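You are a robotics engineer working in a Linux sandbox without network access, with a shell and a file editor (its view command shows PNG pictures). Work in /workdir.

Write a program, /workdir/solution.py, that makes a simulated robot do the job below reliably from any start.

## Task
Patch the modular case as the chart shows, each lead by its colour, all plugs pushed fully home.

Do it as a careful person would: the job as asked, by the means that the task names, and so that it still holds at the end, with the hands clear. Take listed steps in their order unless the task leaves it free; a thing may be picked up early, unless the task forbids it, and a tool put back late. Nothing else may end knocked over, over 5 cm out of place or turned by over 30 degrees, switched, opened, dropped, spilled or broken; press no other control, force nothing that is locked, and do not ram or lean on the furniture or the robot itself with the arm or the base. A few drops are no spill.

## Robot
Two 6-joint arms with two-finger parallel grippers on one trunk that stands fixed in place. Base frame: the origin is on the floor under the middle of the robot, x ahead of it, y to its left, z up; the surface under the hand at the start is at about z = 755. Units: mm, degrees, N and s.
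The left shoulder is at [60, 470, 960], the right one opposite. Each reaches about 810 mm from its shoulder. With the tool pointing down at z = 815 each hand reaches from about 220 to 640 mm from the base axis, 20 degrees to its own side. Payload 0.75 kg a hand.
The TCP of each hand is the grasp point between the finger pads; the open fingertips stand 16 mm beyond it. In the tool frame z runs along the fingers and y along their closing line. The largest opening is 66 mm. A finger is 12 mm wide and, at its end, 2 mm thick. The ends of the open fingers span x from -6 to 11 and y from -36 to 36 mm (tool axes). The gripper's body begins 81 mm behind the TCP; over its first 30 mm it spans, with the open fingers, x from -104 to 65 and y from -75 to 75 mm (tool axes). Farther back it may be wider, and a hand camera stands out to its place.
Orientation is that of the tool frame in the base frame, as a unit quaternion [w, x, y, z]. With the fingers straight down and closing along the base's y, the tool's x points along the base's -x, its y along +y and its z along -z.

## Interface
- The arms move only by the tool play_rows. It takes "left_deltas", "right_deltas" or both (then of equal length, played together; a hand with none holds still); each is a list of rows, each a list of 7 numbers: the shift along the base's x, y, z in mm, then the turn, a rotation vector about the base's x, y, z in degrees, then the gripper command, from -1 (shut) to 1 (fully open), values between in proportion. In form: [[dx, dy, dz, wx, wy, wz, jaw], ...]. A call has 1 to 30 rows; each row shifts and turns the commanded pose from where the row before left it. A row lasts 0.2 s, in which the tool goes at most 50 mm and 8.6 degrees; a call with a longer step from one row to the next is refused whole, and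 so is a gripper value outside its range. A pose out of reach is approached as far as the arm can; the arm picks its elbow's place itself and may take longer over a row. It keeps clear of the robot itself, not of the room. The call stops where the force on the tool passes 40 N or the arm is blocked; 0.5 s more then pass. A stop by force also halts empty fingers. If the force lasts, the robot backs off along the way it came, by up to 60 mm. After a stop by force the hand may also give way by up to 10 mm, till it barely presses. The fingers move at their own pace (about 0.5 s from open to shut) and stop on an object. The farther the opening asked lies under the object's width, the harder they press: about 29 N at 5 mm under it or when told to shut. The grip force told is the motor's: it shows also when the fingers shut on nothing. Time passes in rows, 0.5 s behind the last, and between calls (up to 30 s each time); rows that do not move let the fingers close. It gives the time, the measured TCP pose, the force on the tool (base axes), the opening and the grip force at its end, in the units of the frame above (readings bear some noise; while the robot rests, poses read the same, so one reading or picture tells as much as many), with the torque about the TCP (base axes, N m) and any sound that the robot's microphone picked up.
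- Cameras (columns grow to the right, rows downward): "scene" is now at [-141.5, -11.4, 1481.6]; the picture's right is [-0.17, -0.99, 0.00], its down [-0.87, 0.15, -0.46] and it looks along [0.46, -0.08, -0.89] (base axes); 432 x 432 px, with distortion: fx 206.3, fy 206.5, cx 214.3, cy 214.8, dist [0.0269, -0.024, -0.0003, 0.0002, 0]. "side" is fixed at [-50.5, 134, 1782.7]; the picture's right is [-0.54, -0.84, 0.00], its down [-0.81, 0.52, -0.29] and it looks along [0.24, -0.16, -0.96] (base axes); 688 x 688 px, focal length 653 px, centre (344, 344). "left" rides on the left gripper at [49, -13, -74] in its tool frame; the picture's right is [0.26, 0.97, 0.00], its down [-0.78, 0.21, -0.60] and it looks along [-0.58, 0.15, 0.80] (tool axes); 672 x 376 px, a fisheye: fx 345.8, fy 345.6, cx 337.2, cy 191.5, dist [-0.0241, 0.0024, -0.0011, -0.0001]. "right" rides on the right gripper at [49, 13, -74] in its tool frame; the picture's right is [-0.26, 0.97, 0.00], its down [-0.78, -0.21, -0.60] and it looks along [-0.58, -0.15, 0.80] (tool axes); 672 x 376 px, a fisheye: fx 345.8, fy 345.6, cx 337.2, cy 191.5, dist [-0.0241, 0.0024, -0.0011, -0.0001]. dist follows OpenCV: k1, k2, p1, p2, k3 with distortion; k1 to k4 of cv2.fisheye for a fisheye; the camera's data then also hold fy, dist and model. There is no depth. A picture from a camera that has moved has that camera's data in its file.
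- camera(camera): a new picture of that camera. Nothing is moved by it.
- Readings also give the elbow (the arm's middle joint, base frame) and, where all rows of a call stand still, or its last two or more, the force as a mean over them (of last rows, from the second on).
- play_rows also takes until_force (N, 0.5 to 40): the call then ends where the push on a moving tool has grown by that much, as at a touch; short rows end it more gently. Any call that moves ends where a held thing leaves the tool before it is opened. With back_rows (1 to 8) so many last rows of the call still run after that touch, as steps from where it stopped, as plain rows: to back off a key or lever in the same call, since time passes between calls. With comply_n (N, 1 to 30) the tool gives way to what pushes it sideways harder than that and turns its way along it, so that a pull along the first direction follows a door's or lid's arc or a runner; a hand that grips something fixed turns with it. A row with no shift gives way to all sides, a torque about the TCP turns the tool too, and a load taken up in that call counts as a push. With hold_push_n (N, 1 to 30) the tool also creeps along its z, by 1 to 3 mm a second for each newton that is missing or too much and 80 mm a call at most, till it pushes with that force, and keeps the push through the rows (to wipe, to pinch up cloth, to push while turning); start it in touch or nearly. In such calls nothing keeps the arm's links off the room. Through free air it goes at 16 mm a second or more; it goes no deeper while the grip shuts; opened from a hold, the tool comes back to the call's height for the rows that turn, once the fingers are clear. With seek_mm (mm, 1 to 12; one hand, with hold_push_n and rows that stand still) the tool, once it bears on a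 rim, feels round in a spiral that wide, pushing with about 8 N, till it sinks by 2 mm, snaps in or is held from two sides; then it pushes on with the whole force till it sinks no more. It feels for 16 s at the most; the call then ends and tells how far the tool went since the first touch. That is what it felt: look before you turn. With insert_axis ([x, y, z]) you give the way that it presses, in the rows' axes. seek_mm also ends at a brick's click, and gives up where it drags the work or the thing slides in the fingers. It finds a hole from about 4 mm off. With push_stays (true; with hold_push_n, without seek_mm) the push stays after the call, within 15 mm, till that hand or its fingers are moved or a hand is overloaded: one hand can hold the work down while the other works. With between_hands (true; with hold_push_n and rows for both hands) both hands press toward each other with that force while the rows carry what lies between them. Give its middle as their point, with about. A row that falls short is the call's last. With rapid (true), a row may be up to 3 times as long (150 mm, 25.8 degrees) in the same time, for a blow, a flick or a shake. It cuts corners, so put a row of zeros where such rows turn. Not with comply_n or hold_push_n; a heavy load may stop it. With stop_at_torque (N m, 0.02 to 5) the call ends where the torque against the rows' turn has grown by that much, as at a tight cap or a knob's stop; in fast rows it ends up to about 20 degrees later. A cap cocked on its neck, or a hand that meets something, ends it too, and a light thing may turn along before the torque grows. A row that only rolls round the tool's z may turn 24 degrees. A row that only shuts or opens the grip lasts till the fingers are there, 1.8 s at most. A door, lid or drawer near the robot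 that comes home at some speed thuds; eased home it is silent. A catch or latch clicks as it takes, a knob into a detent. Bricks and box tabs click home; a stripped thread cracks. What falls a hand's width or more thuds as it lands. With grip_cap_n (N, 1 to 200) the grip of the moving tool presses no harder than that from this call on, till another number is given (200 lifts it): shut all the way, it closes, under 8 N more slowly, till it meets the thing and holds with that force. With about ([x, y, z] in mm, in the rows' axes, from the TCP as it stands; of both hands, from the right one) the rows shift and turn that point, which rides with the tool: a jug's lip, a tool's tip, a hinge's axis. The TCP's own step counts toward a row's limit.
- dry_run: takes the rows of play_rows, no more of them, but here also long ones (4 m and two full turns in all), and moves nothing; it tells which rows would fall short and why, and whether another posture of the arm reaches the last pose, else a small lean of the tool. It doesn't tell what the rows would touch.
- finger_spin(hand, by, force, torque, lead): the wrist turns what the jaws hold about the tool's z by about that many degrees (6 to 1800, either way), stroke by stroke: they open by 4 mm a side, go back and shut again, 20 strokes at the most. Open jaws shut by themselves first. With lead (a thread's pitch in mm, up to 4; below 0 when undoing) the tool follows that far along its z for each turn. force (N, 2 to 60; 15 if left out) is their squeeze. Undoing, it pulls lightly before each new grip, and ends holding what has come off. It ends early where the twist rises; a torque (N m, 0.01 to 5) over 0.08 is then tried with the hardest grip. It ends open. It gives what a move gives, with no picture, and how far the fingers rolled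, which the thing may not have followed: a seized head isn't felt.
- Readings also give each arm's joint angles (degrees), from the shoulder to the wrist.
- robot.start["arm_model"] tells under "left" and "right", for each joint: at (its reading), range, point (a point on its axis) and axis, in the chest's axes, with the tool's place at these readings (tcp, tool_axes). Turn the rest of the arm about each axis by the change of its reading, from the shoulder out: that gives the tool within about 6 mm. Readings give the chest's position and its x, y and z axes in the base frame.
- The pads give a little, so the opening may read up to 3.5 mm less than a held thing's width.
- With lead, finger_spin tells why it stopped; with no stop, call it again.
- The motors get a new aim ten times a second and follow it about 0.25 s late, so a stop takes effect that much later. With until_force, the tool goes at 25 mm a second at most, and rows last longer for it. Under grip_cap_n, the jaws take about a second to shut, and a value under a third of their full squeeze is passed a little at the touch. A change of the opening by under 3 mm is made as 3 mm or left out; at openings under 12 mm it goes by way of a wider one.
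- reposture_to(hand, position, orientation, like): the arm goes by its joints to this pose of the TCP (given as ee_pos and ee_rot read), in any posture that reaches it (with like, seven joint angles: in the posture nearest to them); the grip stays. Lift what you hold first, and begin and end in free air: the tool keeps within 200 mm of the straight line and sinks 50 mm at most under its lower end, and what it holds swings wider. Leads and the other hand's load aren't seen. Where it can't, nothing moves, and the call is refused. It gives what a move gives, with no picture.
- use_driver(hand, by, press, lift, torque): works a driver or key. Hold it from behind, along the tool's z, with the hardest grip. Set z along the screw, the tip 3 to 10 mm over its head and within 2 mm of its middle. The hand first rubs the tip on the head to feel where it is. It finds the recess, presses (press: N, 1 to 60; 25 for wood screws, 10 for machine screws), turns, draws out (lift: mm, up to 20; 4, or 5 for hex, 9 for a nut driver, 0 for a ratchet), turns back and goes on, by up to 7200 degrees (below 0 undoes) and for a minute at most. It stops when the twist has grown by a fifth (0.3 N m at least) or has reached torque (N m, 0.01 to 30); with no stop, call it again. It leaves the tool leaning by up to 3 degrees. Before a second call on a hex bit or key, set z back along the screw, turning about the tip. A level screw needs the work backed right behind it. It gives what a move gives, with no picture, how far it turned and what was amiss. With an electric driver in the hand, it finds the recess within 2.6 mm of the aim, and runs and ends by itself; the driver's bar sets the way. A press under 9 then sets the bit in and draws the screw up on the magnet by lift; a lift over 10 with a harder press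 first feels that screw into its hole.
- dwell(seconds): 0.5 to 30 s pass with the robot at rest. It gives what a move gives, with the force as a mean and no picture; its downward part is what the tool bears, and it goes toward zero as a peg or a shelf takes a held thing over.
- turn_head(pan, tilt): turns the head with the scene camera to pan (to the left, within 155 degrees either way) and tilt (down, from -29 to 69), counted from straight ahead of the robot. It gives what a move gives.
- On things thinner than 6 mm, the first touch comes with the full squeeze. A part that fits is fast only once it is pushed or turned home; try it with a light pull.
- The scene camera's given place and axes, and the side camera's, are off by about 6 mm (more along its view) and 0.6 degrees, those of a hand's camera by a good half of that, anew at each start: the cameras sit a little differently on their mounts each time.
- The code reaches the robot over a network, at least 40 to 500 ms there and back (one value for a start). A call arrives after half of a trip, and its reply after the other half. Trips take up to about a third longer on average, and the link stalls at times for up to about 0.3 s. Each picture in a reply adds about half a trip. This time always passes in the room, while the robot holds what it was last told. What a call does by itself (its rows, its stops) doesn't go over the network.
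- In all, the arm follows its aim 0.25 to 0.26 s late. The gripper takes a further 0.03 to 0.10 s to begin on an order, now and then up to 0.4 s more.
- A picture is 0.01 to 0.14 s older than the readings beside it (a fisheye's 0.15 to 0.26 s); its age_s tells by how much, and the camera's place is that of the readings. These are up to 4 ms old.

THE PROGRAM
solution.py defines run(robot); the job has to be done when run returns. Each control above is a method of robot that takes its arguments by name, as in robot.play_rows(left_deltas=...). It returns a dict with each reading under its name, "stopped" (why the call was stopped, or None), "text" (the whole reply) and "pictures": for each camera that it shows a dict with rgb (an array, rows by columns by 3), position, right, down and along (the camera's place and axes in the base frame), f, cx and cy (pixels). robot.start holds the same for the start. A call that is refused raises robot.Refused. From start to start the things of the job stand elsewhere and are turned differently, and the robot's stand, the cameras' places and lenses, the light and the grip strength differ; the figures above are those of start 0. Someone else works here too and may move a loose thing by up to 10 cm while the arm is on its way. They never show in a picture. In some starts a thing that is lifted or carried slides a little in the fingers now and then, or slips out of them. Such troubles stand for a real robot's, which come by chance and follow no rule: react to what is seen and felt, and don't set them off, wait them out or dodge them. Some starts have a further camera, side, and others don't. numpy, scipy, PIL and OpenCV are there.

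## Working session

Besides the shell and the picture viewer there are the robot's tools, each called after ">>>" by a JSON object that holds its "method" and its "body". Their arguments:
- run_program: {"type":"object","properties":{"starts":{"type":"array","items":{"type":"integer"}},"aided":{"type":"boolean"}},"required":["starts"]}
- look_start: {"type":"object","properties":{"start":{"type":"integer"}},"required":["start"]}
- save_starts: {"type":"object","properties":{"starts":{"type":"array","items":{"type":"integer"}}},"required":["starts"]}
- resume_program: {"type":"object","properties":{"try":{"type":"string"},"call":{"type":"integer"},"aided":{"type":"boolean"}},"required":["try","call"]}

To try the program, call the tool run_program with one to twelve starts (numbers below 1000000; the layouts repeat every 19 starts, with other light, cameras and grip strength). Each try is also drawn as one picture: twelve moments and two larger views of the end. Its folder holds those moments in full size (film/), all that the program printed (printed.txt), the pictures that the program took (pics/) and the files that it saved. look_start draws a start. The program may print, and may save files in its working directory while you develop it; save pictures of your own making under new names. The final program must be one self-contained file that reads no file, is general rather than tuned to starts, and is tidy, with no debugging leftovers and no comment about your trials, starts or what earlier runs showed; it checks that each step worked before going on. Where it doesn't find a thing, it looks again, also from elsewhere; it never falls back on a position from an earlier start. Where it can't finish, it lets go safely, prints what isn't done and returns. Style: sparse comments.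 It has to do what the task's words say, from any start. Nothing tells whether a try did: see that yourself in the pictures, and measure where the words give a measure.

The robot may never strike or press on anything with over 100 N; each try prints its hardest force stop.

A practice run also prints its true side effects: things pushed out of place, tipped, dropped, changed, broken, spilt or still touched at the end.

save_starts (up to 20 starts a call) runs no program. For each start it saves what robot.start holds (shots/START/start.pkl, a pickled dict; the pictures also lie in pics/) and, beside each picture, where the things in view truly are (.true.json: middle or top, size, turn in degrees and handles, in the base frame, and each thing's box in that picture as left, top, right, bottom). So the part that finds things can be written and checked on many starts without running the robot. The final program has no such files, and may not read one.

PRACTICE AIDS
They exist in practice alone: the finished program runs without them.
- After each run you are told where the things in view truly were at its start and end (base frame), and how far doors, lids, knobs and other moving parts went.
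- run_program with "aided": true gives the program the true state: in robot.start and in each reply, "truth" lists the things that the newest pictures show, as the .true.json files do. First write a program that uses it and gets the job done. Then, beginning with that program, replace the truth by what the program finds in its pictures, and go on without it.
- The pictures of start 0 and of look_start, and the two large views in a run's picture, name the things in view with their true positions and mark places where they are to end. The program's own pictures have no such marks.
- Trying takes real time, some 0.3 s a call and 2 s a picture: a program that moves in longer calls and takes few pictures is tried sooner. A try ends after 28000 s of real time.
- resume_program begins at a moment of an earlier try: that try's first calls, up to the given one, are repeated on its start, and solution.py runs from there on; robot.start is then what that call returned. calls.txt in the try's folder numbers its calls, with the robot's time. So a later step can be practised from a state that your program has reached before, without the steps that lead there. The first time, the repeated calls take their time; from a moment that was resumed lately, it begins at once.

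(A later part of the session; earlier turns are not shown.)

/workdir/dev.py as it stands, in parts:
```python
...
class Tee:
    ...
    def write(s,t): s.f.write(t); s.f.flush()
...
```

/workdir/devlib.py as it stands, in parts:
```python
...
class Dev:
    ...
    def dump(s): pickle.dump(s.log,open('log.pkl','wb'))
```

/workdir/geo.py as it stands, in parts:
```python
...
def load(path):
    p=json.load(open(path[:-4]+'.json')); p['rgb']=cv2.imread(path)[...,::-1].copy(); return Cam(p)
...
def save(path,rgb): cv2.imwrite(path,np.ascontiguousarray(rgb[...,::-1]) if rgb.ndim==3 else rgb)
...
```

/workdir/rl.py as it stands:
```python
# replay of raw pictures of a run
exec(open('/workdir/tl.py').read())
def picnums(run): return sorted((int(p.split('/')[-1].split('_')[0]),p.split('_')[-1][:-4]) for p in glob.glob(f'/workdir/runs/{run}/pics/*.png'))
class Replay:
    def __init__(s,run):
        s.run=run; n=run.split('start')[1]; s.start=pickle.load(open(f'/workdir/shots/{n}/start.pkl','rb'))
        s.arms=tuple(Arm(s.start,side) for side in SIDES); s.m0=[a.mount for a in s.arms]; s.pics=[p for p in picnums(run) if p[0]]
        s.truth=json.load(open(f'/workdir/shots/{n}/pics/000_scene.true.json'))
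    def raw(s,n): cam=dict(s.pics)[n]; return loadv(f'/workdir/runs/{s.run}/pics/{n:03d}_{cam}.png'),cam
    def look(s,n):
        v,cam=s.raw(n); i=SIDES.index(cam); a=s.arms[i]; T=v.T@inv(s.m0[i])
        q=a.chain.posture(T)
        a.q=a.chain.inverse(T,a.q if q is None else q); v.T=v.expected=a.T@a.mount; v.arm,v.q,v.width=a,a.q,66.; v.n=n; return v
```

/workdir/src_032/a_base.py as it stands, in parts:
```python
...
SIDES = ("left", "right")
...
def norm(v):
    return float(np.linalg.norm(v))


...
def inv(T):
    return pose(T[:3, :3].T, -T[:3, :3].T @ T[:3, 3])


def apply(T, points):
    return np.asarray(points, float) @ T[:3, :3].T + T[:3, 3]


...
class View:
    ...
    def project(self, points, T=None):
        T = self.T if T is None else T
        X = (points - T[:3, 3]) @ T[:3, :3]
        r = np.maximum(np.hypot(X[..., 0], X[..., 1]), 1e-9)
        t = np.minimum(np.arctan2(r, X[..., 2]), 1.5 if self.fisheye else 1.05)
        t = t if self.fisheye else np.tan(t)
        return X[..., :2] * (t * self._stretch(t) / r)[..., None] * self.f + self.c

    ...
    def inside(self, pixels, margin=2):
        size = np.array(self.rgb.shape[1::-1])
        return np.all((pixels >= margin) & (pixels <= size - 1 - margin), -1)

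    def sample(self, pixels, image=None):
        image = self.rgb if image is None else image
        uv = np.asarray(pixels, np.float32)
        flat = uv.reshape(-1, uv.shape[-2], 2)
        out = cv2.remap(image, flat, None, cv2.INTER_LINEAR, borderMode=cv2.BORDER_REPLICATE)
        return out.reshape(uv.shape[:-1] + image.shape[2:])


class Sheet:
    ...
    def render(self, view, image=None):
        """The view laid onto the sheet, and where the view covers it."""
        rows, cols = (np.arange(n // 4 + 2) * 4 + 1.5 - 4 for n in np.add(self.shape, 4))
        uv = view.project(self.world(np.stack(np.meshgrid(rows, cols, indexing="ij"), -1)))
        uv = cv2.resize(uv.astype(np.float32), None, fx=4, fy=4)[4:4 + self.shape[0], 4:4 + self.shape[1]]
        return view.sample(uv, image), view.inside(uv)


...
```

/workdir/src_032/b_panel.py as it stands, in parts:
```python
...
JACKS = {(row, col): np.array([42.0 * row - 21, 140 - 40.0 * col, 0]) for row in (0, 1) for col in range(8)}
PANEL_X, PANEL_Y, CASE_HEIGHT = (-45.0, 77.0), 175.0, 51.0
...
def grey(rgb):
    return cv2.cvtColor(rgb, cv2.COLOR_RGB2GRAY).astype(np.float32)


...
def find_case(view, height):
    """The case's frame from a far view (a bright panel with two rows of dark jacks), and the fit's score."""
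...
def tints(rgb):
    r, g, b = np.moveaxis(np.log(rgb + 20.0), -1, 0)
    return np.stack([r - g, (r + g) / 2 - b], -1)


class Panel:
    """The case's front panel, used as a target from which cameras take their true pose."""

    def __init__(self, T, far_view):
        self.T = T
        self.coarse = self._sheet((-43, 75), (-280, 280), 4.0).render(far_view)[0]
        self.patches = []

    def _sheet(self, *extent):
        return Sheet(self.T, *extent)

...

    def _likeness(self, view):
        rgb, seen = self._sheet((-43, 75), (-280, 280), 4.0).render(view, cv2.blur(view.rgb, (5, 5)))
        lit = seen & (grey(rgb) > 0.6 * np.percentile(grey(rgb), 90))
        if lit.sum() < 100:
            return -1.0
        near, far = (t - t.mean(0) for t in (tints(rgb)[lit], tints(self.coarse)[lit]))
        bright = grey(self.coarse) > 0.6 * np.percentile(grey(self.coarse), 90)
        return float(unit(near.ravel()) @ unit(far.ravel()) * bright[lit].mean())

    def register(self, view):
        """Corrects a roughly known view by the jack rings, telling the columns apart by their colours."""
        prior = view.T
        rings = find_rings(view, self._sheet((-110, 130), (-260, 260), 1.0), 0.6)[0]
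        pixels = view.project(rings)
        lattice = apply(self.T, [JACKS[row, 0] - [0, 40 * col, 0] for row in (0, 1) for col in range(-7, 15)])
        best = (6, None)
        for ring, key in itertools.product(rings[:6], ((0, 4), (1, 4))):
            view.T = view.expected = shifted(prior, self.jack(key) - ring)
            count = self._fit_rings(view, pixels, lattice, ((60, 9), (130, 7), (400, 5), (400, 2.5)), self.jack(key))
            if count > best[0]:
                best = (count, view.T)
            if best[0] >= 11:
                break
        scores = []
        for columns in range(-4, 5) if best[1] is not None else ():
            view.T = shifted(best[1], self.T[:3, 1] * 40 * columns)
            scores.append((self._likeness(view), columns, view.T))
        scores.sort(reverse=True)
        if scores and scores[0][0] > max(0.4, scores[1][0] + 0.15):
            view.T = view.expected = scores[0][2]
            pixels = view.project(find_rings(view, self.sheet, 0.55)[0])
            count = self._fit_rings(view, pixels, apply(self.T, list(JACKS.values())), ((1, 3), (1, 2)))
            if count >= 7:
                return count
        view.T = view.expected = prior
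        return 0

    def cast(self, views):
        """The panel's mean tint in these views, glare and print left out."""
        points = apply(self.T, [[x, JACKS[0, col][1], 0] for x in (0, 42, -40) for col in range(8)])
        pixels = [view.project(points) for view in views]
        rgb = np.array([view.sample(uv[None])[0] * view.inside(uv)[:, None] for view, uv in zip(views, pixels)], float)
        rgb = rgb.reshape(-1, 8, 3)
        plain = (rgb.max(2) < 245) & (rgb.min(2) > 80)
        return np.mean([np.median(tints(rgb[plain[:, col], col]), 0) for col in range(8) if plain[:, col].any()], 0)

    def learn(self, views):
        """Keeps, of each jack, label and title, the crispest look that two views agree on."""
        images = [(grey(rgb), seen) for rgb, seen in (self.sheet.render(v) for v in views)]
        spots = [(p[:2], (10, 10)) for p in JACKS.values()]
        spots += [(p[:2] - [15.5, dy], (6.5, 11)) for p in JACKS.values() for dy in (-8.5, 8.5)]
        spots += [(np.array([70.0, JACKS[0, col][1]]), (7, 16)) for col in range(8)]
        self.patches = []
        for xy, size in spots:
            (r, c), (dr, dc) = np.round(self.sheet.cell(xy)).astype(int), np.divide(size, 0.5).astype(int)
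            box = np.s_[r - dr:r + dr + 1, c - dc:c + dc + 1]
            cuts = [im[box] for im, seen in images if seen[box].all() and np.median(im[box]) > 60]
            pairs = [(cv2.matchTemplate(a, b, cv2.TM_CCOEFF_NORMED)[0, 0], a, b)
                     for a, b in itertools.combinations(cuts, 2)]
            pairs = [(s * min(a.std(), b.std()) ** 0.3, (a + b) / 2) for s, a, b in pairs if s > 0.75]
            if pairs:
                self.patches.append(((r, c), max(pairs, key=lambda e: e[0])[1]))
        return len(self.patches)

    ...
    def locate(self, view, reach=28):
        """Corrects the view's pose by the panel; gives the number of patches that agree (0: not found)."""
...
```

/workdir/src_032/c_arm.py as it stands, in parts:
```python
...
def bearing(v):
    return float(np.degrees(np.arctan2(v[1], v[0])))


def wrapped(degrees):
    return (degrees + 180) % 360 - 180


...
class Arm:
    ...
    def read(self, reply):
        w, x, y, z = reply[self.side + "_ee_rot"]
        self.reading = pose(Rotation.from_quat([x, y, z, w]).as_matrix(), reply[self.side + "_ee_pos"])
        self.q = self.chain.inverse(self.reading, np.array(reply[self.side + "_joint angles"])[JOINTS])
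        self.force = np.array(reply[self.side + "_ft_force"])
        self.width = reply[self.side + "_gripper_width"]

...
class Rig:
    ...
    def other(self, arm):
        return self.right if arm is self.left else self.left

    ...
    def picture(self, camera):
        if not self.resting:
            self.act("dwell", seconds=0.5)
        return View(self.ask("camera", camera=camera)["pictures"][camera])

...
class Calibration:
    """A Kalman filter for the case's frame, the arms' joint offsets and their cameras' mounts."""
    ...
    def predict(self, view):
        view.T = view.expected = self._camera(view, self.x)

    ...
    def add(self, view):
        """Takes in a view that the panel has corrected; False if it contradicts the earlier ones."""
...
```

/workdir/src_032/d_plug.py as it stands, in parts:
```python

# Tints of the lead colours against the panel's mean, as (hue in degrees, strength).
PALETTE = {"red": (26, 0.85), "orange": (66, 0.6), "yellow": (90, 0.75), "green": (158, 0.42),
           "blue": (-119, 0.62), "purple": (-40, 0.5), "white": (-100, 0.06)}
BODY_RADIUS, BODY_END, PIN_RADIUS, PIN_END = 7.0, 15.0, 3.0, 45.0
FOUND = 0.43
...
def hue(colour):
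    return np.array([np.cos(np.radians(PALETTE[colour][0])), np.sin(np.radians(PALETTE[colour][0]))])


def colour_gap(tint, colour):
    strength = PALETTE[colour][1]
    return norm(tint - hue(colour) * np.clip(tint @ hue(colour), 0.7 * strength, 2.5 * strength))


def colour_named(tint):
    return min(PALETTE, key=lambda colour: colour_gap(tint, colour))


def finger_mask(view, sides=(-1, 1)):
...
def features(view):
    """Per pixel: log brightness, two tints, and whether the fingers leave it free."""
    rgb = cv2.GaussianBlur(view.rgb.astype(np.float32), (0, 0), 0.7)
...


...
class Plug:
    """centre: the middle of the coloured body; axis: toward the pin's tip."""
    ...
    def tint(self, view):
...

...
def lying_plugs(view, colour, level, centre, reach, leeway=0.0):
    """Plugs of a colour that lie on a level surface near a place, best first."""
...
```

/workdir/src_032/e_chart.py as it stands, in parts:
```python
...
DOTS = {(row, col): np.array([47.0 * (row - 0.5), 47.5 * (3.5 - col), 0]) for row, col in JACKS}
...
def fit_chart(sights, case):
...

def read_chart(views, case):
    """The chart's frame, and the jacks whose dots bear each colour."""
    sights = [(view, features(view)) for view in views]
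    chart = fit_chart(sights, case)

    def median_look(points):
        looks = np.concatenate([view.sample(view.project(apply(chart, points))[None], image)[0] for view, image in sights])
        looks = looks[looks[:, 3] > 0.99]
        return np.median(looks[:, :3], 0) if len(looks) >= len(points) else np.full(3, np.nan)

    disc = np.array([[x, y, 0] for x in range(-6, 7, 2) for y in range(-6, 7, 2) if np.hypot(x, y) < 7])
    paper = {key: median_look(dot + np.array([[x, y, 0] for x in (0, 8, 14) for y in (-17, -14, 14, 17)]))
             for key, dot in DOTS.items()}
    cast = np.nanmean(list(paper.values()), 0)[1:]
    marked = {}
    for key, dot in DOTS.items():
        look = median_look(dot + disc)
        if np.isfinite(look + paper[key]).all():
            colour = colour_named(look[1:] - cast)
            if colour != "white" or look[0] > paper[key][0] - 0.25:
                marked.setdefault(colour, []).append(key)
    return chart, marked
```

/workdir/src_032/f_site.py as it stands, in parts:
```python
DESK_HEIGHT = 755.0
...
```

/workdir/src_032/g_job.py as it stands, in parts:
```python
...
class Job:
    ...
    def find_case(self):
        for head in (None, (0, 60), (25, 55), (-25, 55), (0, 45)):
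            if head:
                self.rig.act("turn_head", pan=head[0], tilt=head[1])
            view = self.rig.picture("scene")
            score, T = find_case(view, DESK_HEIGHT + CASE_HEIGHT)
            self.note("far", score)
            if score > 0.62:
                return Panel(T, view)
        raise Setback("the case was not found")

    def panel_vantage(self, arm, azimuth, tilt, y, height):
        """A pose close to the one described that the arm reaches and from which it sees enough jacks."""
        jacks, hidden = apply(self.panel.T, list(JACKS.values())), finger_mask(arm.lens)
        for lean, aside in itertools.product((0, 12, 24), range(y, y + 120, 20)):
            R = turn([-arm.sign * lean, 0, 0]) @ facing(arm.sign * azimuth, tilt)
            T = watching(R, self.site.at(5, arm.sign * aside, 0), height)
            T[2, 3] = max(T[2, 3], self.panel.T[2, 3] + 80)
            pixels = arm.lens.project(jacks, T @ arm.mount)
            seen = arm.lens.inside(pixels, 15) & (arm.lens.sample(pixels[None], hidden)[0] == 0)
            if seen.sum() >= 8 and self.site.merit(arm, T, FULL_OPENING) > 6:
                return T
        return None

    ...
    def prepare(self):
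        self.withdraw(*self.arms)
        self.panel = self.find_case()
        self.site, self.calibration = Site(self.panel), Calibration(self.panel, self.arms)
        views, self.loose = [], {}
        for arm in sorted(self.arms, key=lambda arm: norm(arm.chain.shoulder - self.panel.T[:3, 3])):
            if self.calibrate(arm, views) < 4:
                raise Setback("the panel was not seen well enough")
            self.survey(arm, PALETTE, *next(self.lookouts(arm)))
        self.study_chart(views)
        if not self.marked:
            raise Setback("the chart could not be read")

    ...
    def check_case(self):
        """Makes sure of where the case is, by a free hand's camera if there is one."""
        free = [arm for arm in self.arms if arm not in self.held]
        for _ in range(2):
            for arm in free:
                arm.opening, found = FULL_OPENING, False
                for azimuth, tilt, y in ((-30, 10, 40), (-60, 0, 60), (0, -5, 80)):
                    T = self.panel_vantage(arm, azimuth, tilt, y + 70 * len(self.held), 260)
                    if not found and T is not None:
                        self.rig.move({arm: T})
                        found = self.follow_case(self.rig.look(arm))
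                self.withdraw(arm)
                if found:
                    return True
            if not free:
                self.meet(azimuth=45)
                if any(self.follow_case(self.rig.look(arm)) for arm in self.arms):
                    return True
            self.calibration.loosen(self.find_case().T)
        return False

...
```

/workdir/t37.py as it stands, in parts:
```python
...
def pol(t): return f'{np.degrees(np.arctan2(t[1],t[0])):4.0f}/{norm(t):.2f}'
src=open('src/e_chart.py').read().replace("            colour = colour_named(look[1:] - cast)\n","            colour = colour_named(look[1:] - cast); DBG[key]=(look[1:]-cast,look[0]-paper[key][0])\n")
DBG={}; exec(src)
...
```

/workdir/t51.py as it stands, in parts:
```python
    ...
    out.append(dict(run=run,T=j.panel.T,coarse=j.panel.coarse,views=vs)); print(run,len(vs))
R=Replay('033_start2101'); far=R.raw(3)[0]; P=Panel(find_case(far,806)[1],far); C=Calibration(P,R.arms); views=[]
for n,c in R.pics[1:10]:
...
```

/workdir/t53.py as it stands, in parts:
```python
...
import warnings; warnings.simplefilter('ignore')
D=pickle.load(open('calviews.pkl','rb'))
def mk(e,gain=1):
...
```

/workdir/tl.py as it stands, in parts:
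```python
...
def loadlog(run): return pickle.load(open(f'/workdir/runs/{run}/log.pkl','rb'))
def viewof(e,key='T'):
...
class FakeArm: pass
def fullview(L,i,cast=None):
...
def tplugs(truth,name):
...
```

```bash
cd /workdir && cp -r src src_033 && python3 - <<'EOF'
import re
p='src/b_panel.py'; s=open(p).read()
s=s.replace('''    def __init__(self, T, far_view):
        self.T = T
        self.coarse = self._sheet((-43, 75), (-280, 280), 4.0).render(far_view)[0]
        self.patches = []
''','''    def __init__(self, T):
        self.T, self.patches = T, []
''')
a=s.index('    def _likeness'); b=s.index('    def register')
s=s[:a]+'''    def _framing(self, view):
        """How much brighter the panel's darkest stretch is than the rim at its ends; high only where the view is placed right."""
        sheet = self._sheet((-40, 72), (-170, 170), 2.0)
        shade, seen = sheet.render(view, np.log(grey(view.rgb) + 20))
        seen &= sheet.render(view, finger_mask(view))[0] == 0
        strips = [strip[free] for strip, free in zip(shade.T, seen.T)]
        inner = [strip.max() for strip in strips[7:-7] if len(strip) >= 10]
        rims = [[strip.mean() for strip in end if len(strip) >= 10] for end in (strips[:5], strips[-5:])]
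        if len(inner) < 20 or not any(rims):
            return -1.0
        return np.percentile(inner, 3) - max(min(rim) for rim in rims if rim)

'''+s[b:]
s=s.replace('telling the columns apart by their colours','telling the columns apart by the panel\'s ends').replace('self._likeness(view)','self._framing(view)').replace('scores[1][0] + 0.15','scores[1][0] + 0.2')
open(p,'w').write(s)
p='src/g_job.py'; s=open(p).read()
s=s.replace('''            view = self.rig.picture("scene")
            score, T = find_case(view, DESK_HEIGHT + CASE_HEIGHT)''','''            score, T = find_case(self.rig.picture("scene"), DESK_HEIGHT + CASE_HEIGHT)''').replace('return Panel(T, view)','return T').replace('self.panel = self.find_case()','self.panel = Panel(self.find_case())').replace('self.find_case().T','self.find_case()')
open(p,'w').write(s)
EOF
cat > t54.py <<'EOF'
exec(open('rl.py').read())
R=Replay('033_start2101'); far=R.raw(3)[0]
for order in (('left',),('right','left')):
    R=Replay('033_start2101'); P=Panel(find_case(far,806)[1]); C=Calibration(P,R.arms); views=[]
    for side in order:
        arm=R.arms[SIDES.index(side)]; own=[]
        for n in [n for n,c in R.pics[:20] if c==side][:9]:
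            v=R.look(n); views.append(v); own.append(v); r=P.register(v); print(n,r,r and C.add(v),end='; ')
        for v in views: C.predict(v)
        print('learn',P.learn([v for v in views if P.register(v)]),arm.bias)
        for v in own: C.predict(v); print(P.locate(v,8),end=' ')
        for v in views: C.predict(v)
        arm.cast=P.cast(own); print('cast',arm.cast)
    _n=colour_named; TT=[]
    def colour_named(t): c=_n(t); TT.append((c,round(bearing(t)),round(norm(t),2))); return c
    print(read_chart(views,P.T)[1]); print(TT); colour_named=_n
    for v in views:
        if v.n in(49,64,10,46):
            for c in PALETTE:
                for p in lying_plugs(v,c,755,apply(P.T,[45,280*v.arm.sign,0]),200): t=p.tint(v); print(v.n,c,round(p.score,2),apply(inv(P.T),p.centre),round(bearing(t)),round(norm(t),2))
EOF
python3 t54.py
```

```text
46 11 True; 49 9 True; 53 7 True; 57 13 True; 61 13 True; 64 10 True; 68 7 True; 72 0 0; 76 7 True; learn 45 [ 0.61 -0.02  0.1  -1.69 -0.9  -4.53]
37 23 24 31 32 22 24 20 22 cast [0.08 0.09]
{'green': [(0, 0), (1, 5)], 'purple': [(0, 1), (1, 6)], 'white': [(0, 2), (1, 3), (1, 7)], 'orange': [(0, 3), (0, 4), (0, 6), (0, 7), (1, 1), (1, 4)], 'blue': [(0, 5)], 'red': [(1, 0), (1, 2)]}
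[('green', 133, 0.45), ('purple', -31, 0.65), ('white', -94, 0.09), ('orange', 72, 0.56), ('orange', 35, 0.29), ('blue', -115, 0.45), ('orange', 34, 0.33), ('orange', 76, 0.45), ('red', 34, 0.89), ('orange', 31, 0.27), ('red', 33, 0.93), ('white', -87, 0.04), ('orange', 61, 0.24), ('green', 134, 0.37), ('purple', -32, 0.54), ('white', -108, 0.29)]
46 red 0.47 [ -5.81 248.52 -44.41] 32 0.43
46 red 0.45 [-41.62 251.04 -44.32] 30 0.38
46 green 0.52 [ 30.14 290.93 -44.14] 156 0.33
49 red 0.52 [-41.58 250.09 -44.09] 28 0.36
49 orange 0.55 [142.62 267.47 -44.21] 80 0.55
49 orange 0.52 [ -5.85 247.95 -44.1 ] 31 0.33
49 orange 0.43 [159.18 173.8  -44.11] 70 0.31
49 yellow 0.46 [107.2  267.69 -44.25] 97 0.32
64 orange 0.54 [144.32 268.24 -44.34] 83 0.44
64 orange 0.43 [108.26 267.84 -44.23] 90 0.33
7 12 True; 10 12 True; 14 14 True; 18 15 True; 21 12 True; 25 12 True; 29 7 True; 33 8 True; 36 7 True; learn 56 [ 0.62  0.09 -0.29 -1.01 -2.57 -0.33]
43 33 48 49 41 39 26 23 22 cast [0.02 0.06]
46 11 True; 49 9 True; 53 7 True; 57 13 True; 61 14 True; 64 10 True; 68 7 True; 72 0 0; 76 7 True; learn 56 [ 0.2  -0.03  0.1  -1.69 -0.9  -4.45]
42 22 25 34 30 22 24 22 22 cast [0.08 0.09]
{'green': [(0, 0), (1, 5)], 'purple': [(0, 1), (1, 6)], 'white': [(0, 2), (1, 3)], 'orange': [(0, 3), (0, 7)], 'blue': [(0, 5), (1, 7)], 'red': [(1, 0), (1, 2)]}
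[('green', 139, 0.4), ('purple', -39, 0.6), ('white', -95, 0.09), ('orange', 68, 0.64), ('white', 24, 0.19), ('blue', -118, 0.58), ('white', 17, 0.21), ('orange', 68, 0.73), ('red', 34, 0.72), ('white', 24, 0.17), ('red', 31, 0.87), ('white', -80, 0.03), ('white', 52, 0.17), ('green', 148, 0.42), ('purple', -38, 0.6), ('blue', -113, 0.52)]
10 purple 0.43 [ 145.23 -271.8   -44.46] -44 0.43
10 white 0.58 [  -5.06 -244.12  -44.64] -107 0.1
10 white 0.56 [ -42.19 -245.87  -44.58] -107 0.09
46 red 0.47 [ -5.89 248.51 -44.36] 32 0.43
46 red 0.45 [-41.67 251.07 -44.34] 30 0.38
46 green 0.52 [ 30.08 291.   -44.19] 156 0.33
49 red 0.52 [-41.56 250.15 -44.14] 29 0.36
49 orange 0.55 [142.77 267.5  -44.3 ] 81 0.55
49 orange 0.52 [ -5.77 248.   -44.1 ] 31 0.33
49 orange 0.5 [-41.52 250.13 -44.1 ] 28 0.36
49 orange 0.43 [159.19 173.84 -44.09] 70 0.31
49 yellow 0.46 [107.32 267.73 -44.28] 97 0.32
64 orange 0.54 [144.36 268.22 -44.28] 83 0.44
64 orange 0.44 [107.91 268.4  -44.15] 89 0.36
64 yellow 0.54 [144.41 268.4  -44.4 ] 83 0.44
```

```bash
cd /workdir && cat > t55.py <<'EOF'
exec(open('rl.py').read())
out=[]
for run in sorted(os.listdir('runs')):
    if int(run[:3])<22 or not os.path.exists(f'runs/{run}/log.pkl'): continue
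    L=loadlog(run)
    for i,e in enumerate(L):
        kind=e['name'].split('/')[-1]
        if 'plug' in e and kind in('fetch','await_hanging','take_hanging','inspect'):
            p=Plug(*e['plug']); tp=tplugs(e['truth'],e['colour'])
            if e['colour']!='purple' and (not tp or min(norm(p.centre+10*p.axis-t[0]) for t in tp)>15): continue
            v=fullview(L,i); uv=v.project(p.centre+np.arange(-8,13,2)[:,None]*p.axis)
            out.append((run,i,kind,e['colour'],v.sample(uv[None])[0].astype(float),v.arm.cast))
pickle.dump(out,open('tints.pkl','wb')); print(len(out))
EOF
time python3 t55.py
cat > t56.py <<'EOF'
exec(open('rl.py').read())
D=pickle.load(open('tints.pkl','rb')); ims=[]
col=dict(red=(255,0,0),orange=(255,150,0),green=(0,180,0),blue=(0,80,255),purple=(170,0,200),white=(120,120,120))
for gain in (1,1.7):
    im=np.full((800,800,3),255,np.uint8); f=lambda t:(int(300+t[0]*300),int(450-t[1]*300))
    for r in (.25,.5,1): cv2.circle(im,f((0,0)),int(r*300),(200,200,200),1)
    for run,i,kind,c,px,cast in D:
        t=np.median(tints(np.clip(px*gain,0,255)),0)-cast; cv2.circle(im,f(t),2 if kind!='fetch' else 3,col[c],-1 if kind=='fetch' else 1)
    for c in PALETTE: cv2.drawMarker(im,f(hue(c)*PALETTE[c][1]),(0,0,0))
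    ims.append(im)
save('v/a.png',np.hstack(ims))
EOF
python3 t56.py
```

```text
1332
real	0m5.156s
user	0m4.868s
sys	0m0.232s
```

View /workdir/v/a.png

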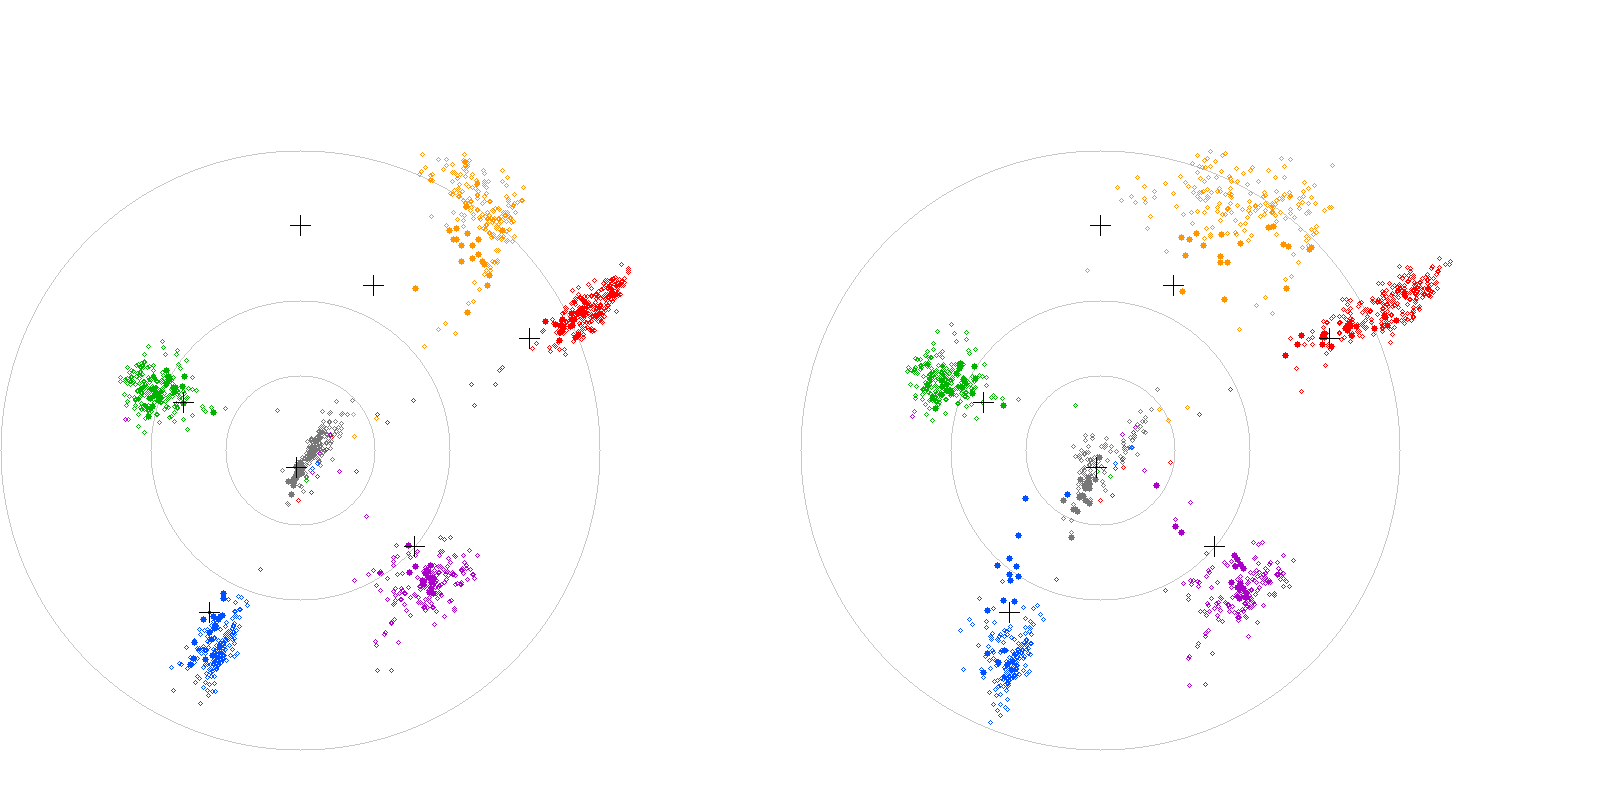

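```bash
cd /workdir && cat > t57.py <<'EOF'
exec(open('rl.py').read())
D=pickle.load(open('calviews.pkl','rb'))
def expose(rgb,g):
    x=(rgb/255.)**2.2*g; return (np.clip(x,0,1)**(1/2.2)*255).astype(np.uint8)
out=[]
for d in D:
  for gains in ((1,1),(3,1),(3,3),(.35,.35)):
    arms={s:FakeArm() for s in SIDES}; views=[]; P=Panel(d['T'])
    for e in d['views']:
        v=viewof(e); v.arm=arms[e['cam']]; v.arm.mount=e['mount']; v.width=66.; v.rgb=expose(v.rgb,gains[SIDES.index(e['cam'])] if not(d is D[-1] and e['cam']=='left') else 1); views.append(v)
    for a in arms.values(): a.cast=P.cast([v for v in views if v.arm is a])
    sights=[(v,features(v)) for v in views]
    if gains==(1,1): chart=fit_chart(sights,P.T); c0=[a.cast for a in arms.values()]
    def look(points):
        looks=np.concatenate([v.sample(v.project(apply(chart,points))[None],im)[0] for v,im in sights]); looks=looks[looks[:,3]>.99]
        return np.median(looks[:,:3],0)
    disc=np.array([[x,y,0] for x in range(-6,7,2) for y in range(-6,7,2) if np.hypot(x,y)<7])
    paper={k:look(dot+np.array([[x,y,0] for x in (0,8,14) for y in (-17,-14,14,17)])) for k,dot in DOTS.items()}
    out.append((d['run'],gains,{k:look(dot+disc) for k,dot in DOTS.items()},paper,[a.cast-c for a,c in zip(arms.values(),c0)]))
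pickle.dump(out,open('dots.pkl','wb'))
EOF
time python3 t57.py
cat > t58.py <<'EOF'
exec(open('rl.py').read())
D=pickle.load(open('dots.pkl','rb')); ims=[]
M={'green': [(0, 0), (1, 5)], 'purple': [(0, 1), (1, 6)], 'white': [(0, 2), (1, 3)], 'orange': [(0, 3), (0, 7)], 'blue': [(0, 5), (1, 7)], 'red': [(1, 0), (1, 2)]}; N={k:c for c in M for k in M[c]}
col=dict(red=(255,0,0),orange=(255,150,0),green=(0,180,0),blue=(0,80,255),purple=(170,0,200),white=(160,160,160),no=(0,0,0))
for gains in ((1,1),(3,1),(3,3),(.35,.35)):
    im=np.full((600,600,3),255,np.uint8); f=lambda t:(int(230+t[0]*280),int(350-t[1]*280)); B={}
    for r in (.25,.5,1): cv2.circle(im,f((0,0)),int(r*280),(200,200,200),1)
    for run,g,dots,paper,dc in D:
        if g!=gains: continue
        cast=np.mean(list(paper.values()),0)[1:]
        for k,l in dots.items(): cv2.circle(im,f(l[1:]-cast),2,col[N.get(k,'no')],-1); B.setdefault(N.get(k,'no'),[]).append(l[0]-paper[k][0])
    print(gains,{c:np.percentile(b,[0,100]).round(2).tolist() for c,b in B.items()},'cast shift',np.percentile([x[4][0] for x in D if x[1]==gains],[0,50,100],axis=0).tolist().__repr__()[:0],np.percentile([x[4][0] for x in D if x[1]==gains],[0,50,100],axis=0).round(2).tolist())
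    ims.append(im)
save('v/a.png',np.vstack([np.hstack(ims[:2]),np.hstack(ims[2:])]))
EOF
python3 t58.py
```

```text
(1, 1) {'green': [-0.38, -0.1], 'purple': [-0.31, -0.15], 'white': [-0.11, 0.06], 'orange': [-0.21, -0.05], 'no': [-0.67, -0.29], 'blue': [-0.33, -0.13], 'red': [-0.43, -0.28]} cast shift  [[0.0, 0.0], [0.0, 0.0], [0.0, 0.0]]
numpy/_core/fromnumeric.py:3860: RuntimeWarning: Mean of empty slice.
  return _methods._mean(a, axis=axis, dtype=dtype,
numpy/_core/_methods.py:144: RuntimeWarning: invalid value encountered in scalar divide
  ret = ret.dtype.type(ret / rcount)

real	0m46.475s
user	0m46.594s
sys	0m0.549s
Traceback (most recent call last):
  File "/workdir/t58.py", line 11, in <module>
    for k,l in dots.items(): cv2.circle(im,f(l[1:]-cast),2,col[N.get(k,'no')],-1); B.setdefault(N.get(k,'no'),[]).append(l[0]-paper[k][0])
                                           ~^^^^^^^^^^^^
  File "/workdir/t58.py", line 6, in <lambda>
    im=np.full((600,600,3),255,np.uint8); f=lambda t:(int(230+t[0]*280),int(350-t[1]*280)); B={}
                                                      ~~~^^^^^^^^^^^^^^
ValueError: cannot convert float NaN to integer
```

View /workdir/v/a.png

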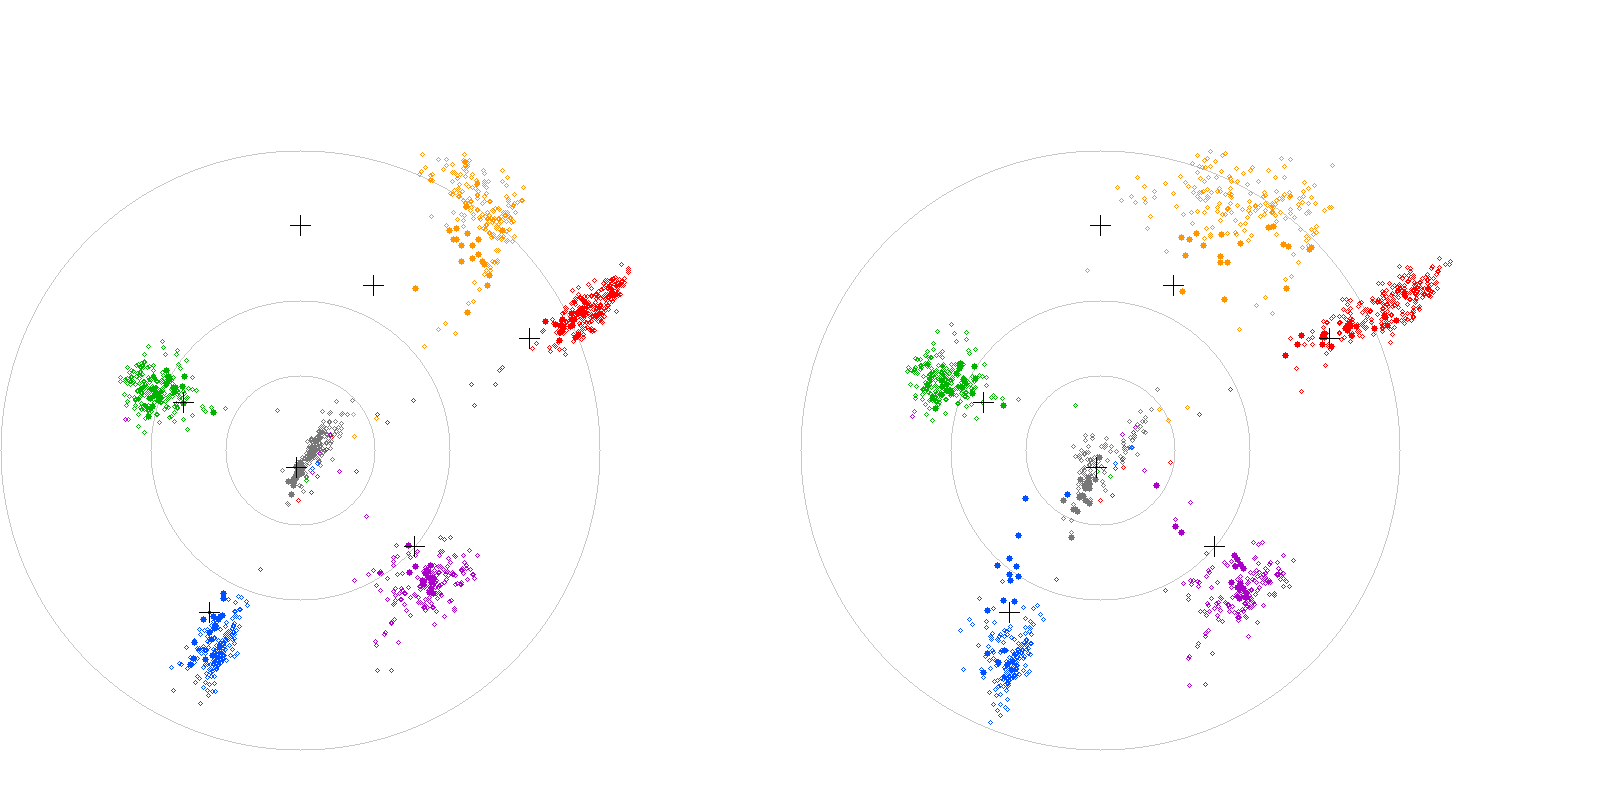

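```bash
cd /workdir && python3 - <<'EOF'
p='src/b_panel.py'; s=open(p).read()
a=s.index('    def cast'); b=s.index('    def learn')
s=s[:a]+'''    def cast(self, views):
        """The panel's mean tint in these views, glare left out."""
        columns, hidden = [], [finger_mask(view) for view in views]
        for col in range(8):
            points = apply(self.T, [[x, JACKS[0, col][1], 0] for x in (0, 42, -40)])
            pixels = [view.project(points)[None] for view in views]
            rgb = np.concatenate([view.sample(uv)[view.inside(uv) & (view.sample(uv, mask) == 0)]
                                  for view, uv, mask in zip(views, pixels, hidden)]).astype(float)
            if len(rgb):
                columns.append(np.median(tints(rgb[rgb.max(1) <= max(244, np.percentile(rgb.max(1), 25))]), 0))
        return np.mean(columns, 0) if columns else np.zeros(2)

'''+s[b:]
open(p,'w').write(s)
EOF
cat > t59.py <<'EOF'
exec(open('rl.py').read())
new=Panel; exec(open('src_033/b_panel.py').read()); old=Panel
D=pickle.load(open('calviews.pkl','rb')); R=[]
for d in D:
    for side in SIDES:
        views=[]
        for e in d['views']:
            if e['cam']!=side: continue
            v=viewof(e); v.arm=FakeArm(); v.arm.mount=e['mount']; v.width=66.; views.append(v)
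        P=new(d['T']); R.append(np.r_[P.cast(views),old.cast(P,views)])
R=np.array(R); print(R.mean(0),R.std(0),np.abs(R[:,:2]-R[:,2:]).max(0),R[-2:])
EOF
python3 t59.py; python3 t57.py; python3 t58.py
```

```text
[0.05 0.14 0.05 0.14] [0.03 0.06 0.03 0.06] [0.08 0.08] [[0.   0.01 0.08 0.09]
 [0.02 0.06 0.02 0.06]]
(1, 1) {'green': [-0.38, -0.1], 'purple': [-0.31, -0.15], 'white': [-0.11, 0.06], 'orange': [-0.21, -0.05], 'no': [-0.67, -0.29], 'blue': [-0.33, -0.13], 'red': [-0.43, -0.28]} cast shift  [[0.0, 0.0], [0.0, 0.0], [0.0, 0.0]]
(3, 1) {'green': [-0.41, -0.07], 'purple': [-0.36, -0.04], 'white': [-0.12, 0.13], 'orange': [-0.27, -0.0], 'no': [-0.82, -0.15], 'blue': [-0.32, -0.03], 'red': [-0.4, -0.2]} cast shift  [[-0.11, -0.19], [-0.04, -0.1], [0.01, 0.0]]
(3, 3) {'green': [-0.37, -0.11], 'purple': [-0.27, -0.1], 'white': [-0.07, 0.06], 'orange': [-0.18, -0.08], 'no': [-0.65, -0.36], 'blue': [-0.33, -0.08], 'red': [-0.4, -0.27]} cast shift  [[-0.11, -0.19], [-0.04, -0.1], [0.01, 0.0]]
(0.35, 0.35) {'green': [-0.34, -0.09], 'purple': [-0.29, -0.11], 'white': [-0.1, 0.06], 'orange': [-0.5, -0.05], 'no': [-0.61, -0.05], 'blue': [-0.3, -0.12], 'red': [-0.4, -0.26]} cast shift  [[-0.04, -0.03], [-0.0, -0.01], [0.0, 0.0]]
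```

View /workdir/v/a.png

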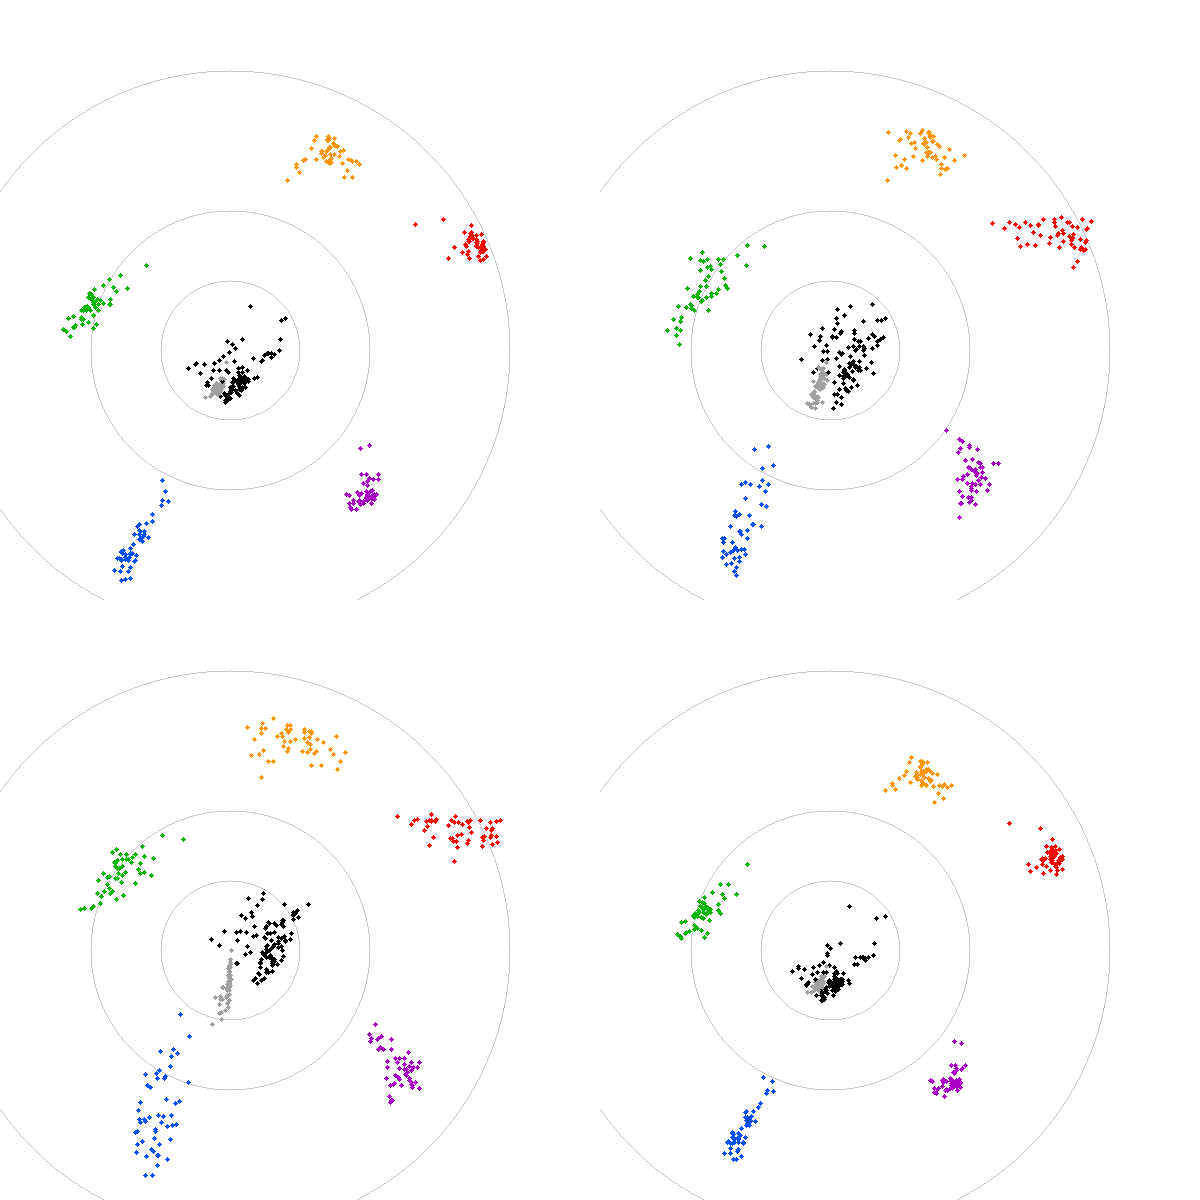

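```bash
cd /workdir && python3 - <<'EOF'
p='src/e_chart.py'; s=open(p).read()
a=s.index('def read_chart')
s=s[:a]+'''def dot_looks(sights, chart, dot):
    """A dot's brightness against the paper, its tint and the paper's, by the views that show it largest."""
    disc = apply(chart, dot + np.array([[x, y, 0] for x in range(-6, 7, 2) for y in range(-6, 7, 2) if np.hypot(x, y) < 7]))
    beside = apply(chart, dot + np.array([[x, y, 0] for x in (0, 8, 14) for y in (-17, -14, 14, 17)]))
    looks = []
    for view, image in sorted(sights, key=lambda sight: -np.linalg.det(np.cov(sight[0].project(disc).T))):
        pixels = [view.project(points)[None] for points in (disc, beside)]
        ink, paper = (view.sample(uv)[view.sample(uv, image)[..., 3] > 0.99] for uv in pixels)
        if len(ink) > len(disc) / 2 and len(paper) > len(beside) / 3:
            ink, paper = np.median(ink, 0), np.median(paper, 0)
            looks.append(np.r_[(ink.max() + 20) / (paper.max() + 20), tints(ink) - view.arm.cast, tints(paper) - view.arm.cast])
    return np.median(looks[:5], 0) if looks else None


def read_chart(views, case):
    """The chart's frame, and the jacks whose dots bear each colour."""
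    sights = [(view, features(view)) for view in views]
    chart = fit_chart(sights, case)
    looks = {key: look for key, dot in DOTS.items() if (look := dot_looks(sights, chart, dot)) is not None}
    marked = {}
    for key, look in looks.items():
        if look[0] > 0.68:
            tint = look[1:3] - np.mean([other[3:] for other in looks.values()], 0)
            marked.setdefault(colour_named(tint), []).append(key)
    return chart, marked
'''
open(p,'w').write(s)
p='src/d_plug.py'; s=open(p).read()
a=s.index('# Tints of'); b=s.index('BODY_RADIUS, BODY_END')
s=s[:a]+'''# Tints of the lead colours against the panel's mean: hue and its range in degrees, and least strength.
PALETTE = {"red": (26, 7, 0.5), "orange": (67, 14, 0.42), "green": (150, 15, 0.3),
           "blue": (-116, 8, 0.42), "purple": (-42, 10, 0.35), "white": (-100, 0, 0.06)}
'''+s[b:]
a=s.index('def colour_gap'); b=s.index('def colour_named')
s=s[:a]+'''def colour_gap(tint, colour):
    middle, leeway, least = PALETTE[colour]
    if colour == "white":
        return norm(tint - least * hue(colour))
    off = np.radians(max(abs(wrapped(bearing(tint) - middle)) - leeway, 0))
    return np.hypot(max(least - norm(tint) * np.cos(off), 0), norm(tint) * np.sin(off))


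'''+s[b:]
open(p,'w').write(s)
EOF
cat > t60.py <<'EOF'
exec(open('rl.py').read())
D=pickle.load(open('calviews.pkl','rb'))
M={'green': [(0, 0), (1, 5)], 'purple': [(0, 1), (1, 6)], 'white': [(0, 2), (1, 3)], 'orange': [(0, 3), (0, 7)], 'blue': [(0, 5), (1, 7)], 'red': [(1, 0), (1, 2)]}; N={k:c for c in M for k in M[c]}
def expose(rgb,g):
    x=(rgb/255.)**2.2*g; return (np.clip(x,0,1)**(1/2.2)*255).astype(np.uint8)
B={}; _f=fit_chart; Mg={}
for d in D:
  for gains in ((1,1),(3,1),(1,3),(3,3),(.35,.35)):
    arms={s:FakeArm() for s in SIDES}; views=[]; P=Panel(d['T'])
    for e in d['views']:
        v=viewof(e); v.arm=arms[e['cam']]; v.arm.mount=e['mount']; v.width=66.; v.rgb=expose(v.rgb,gains[SIDES.index(e['cam'])] if not(d is D[-1] and e['cam']=='left') else 1); views.append(v)
    for a in arms.values(): a.cast=P.cast([v for v in views if v.arm is a])
    sights=[(v,features(v)) for v in views]
    if gains==(1,1): chart=fit_chart(sights,P.T)
    looks={k:dot_looks(sights,chart,dot) for k,dot in DOTS.items()}; cast=np.mean([l[3:] for l in looks.values()],0)
    for k,l in looks.items():
        c=N.get(k,'no'); B.setdefault(gains,{}).setdefault(c,[]).append(l[0]); t=l[1:3]-cast
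        if c!='no':
            m=min(colour_gap(t,o) for o in PALETTE if o!=c)-colour_gap(t,c); Mg.setdefault(gains,{}).setdefault(c,[]).append(m)
            if m<0.03: print(d['run'],gains,k,c,colour_named(t),round(bearing(t)),round(norm(t),2),l[0])
for g in B: print(g,{c:np.percentile(b,[0,100]).round(2).tolist() for c,b in B[g].items()},'\n   ',{c:round(min(m),2).item() for c,m in Mg[g].items()})
EOF
time python3 t60.py
```

```text
026_start21 (3, 1) (0, 2) white blue -107 0.26 1.0
026_start21 (3, 3) (0, 2) white blue -102 0.28 1.0
026_start1016 (1, 1) (1, 3) white white -118 0.23 0.7398568019093079
026_start1016 (3, 3) (0, 2) white blue -105 0.25 1.0
026_start1003 (3, 1) (0, 2) white white -114 0.23 1.0
026_start1003 (3, 3) (0, 2) white white -100 0.23 1.0
023_start26 (3, 3) (0, 2) white blue -101 0.26 1.0
022_start3 (1, 1) (1, 3) white blue -130 0.24 0.7085427135678392
022_start3 (3, 1) (1, 3) white white -123 0.23 0.8
020_start12 (1, 1) (1, 3) white white -126 0.22 0.7014028056112225
(1, 1) {'green': [0.61, 1.03], 'purple': [0.66, 0.92], 'white': [0.68, 1.02], 'orange': [1.0, 1.03], 'no': [0.36, 0.6], 'blue': [0.63, 0.92], 'red': [0.91, 1.0]} 
    {'green': 0.41, 'purple': 0.53, 'white': -0.01, 'orange': 0.3, 'blue': 0.53, 'red': 0.3}
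(3, 1) {'green': [0.65, 1.04], 'purple': [0.66, 1.0], 'white': [0.7, 1.0], 'orange': [1.0, 1.02], 'no': [0.36, 0.61], 'blue': [0.63, 0.92], 'red': [0.92, 1.0]} 
    {'green': 0.26, 'purple': 0.51, 'white': -0.03, 'orange': 0.26, 'blue': 0.51, 'red': 0.24}
(1, 3) {'green': [0.61, 1.04], 'purple': [0.75, 1.0], 'white': [0.72, 1.02], 'orange': [1.0, 1.01], 'no': [0.39, 0.62], 'blue': [0.75, 1.0], 'red': [0.92, 1.0]} 
    {'green': 0.36, 'purple': 0.51, 'white': 0.07, 'orange': 0.3, 'blue': 0.42, 'red': 0.29}
(3, 3) {'green': [0.67, 1.04], 'purple': [0.77, 1.0], 'white': [0.8, 1.0], 'orange': [1.0, 1.0], 'no': [0.39, 0.62], 'blue': [0.76, 1.0], 'red': [1.0, 1.0]} 
    {'green': 0.19, 'purple': 0.5, 'white': -0.08, 'orange': 0.34, 'blue': 0.37, 'red': 0.26}
(0.35, 0.35) {'green': [0.64, 1.04], 'purple': [0.68, 0.92], 'white': [0.69, 1.02], 'orange': [1.0, 1.03], 'no': [0.39, 0.64], 'blue': [0.65, 0.92], 'red': [0.92, 1.0]} 
    {'green': 0.38, 'purple': 0.5, 'white': 0.04, 'orange': 0.19, 'blue': 0.5, 'red': 0.26}
real	0m57.864s
user	0m58.091s
sys	0m0.440s
```

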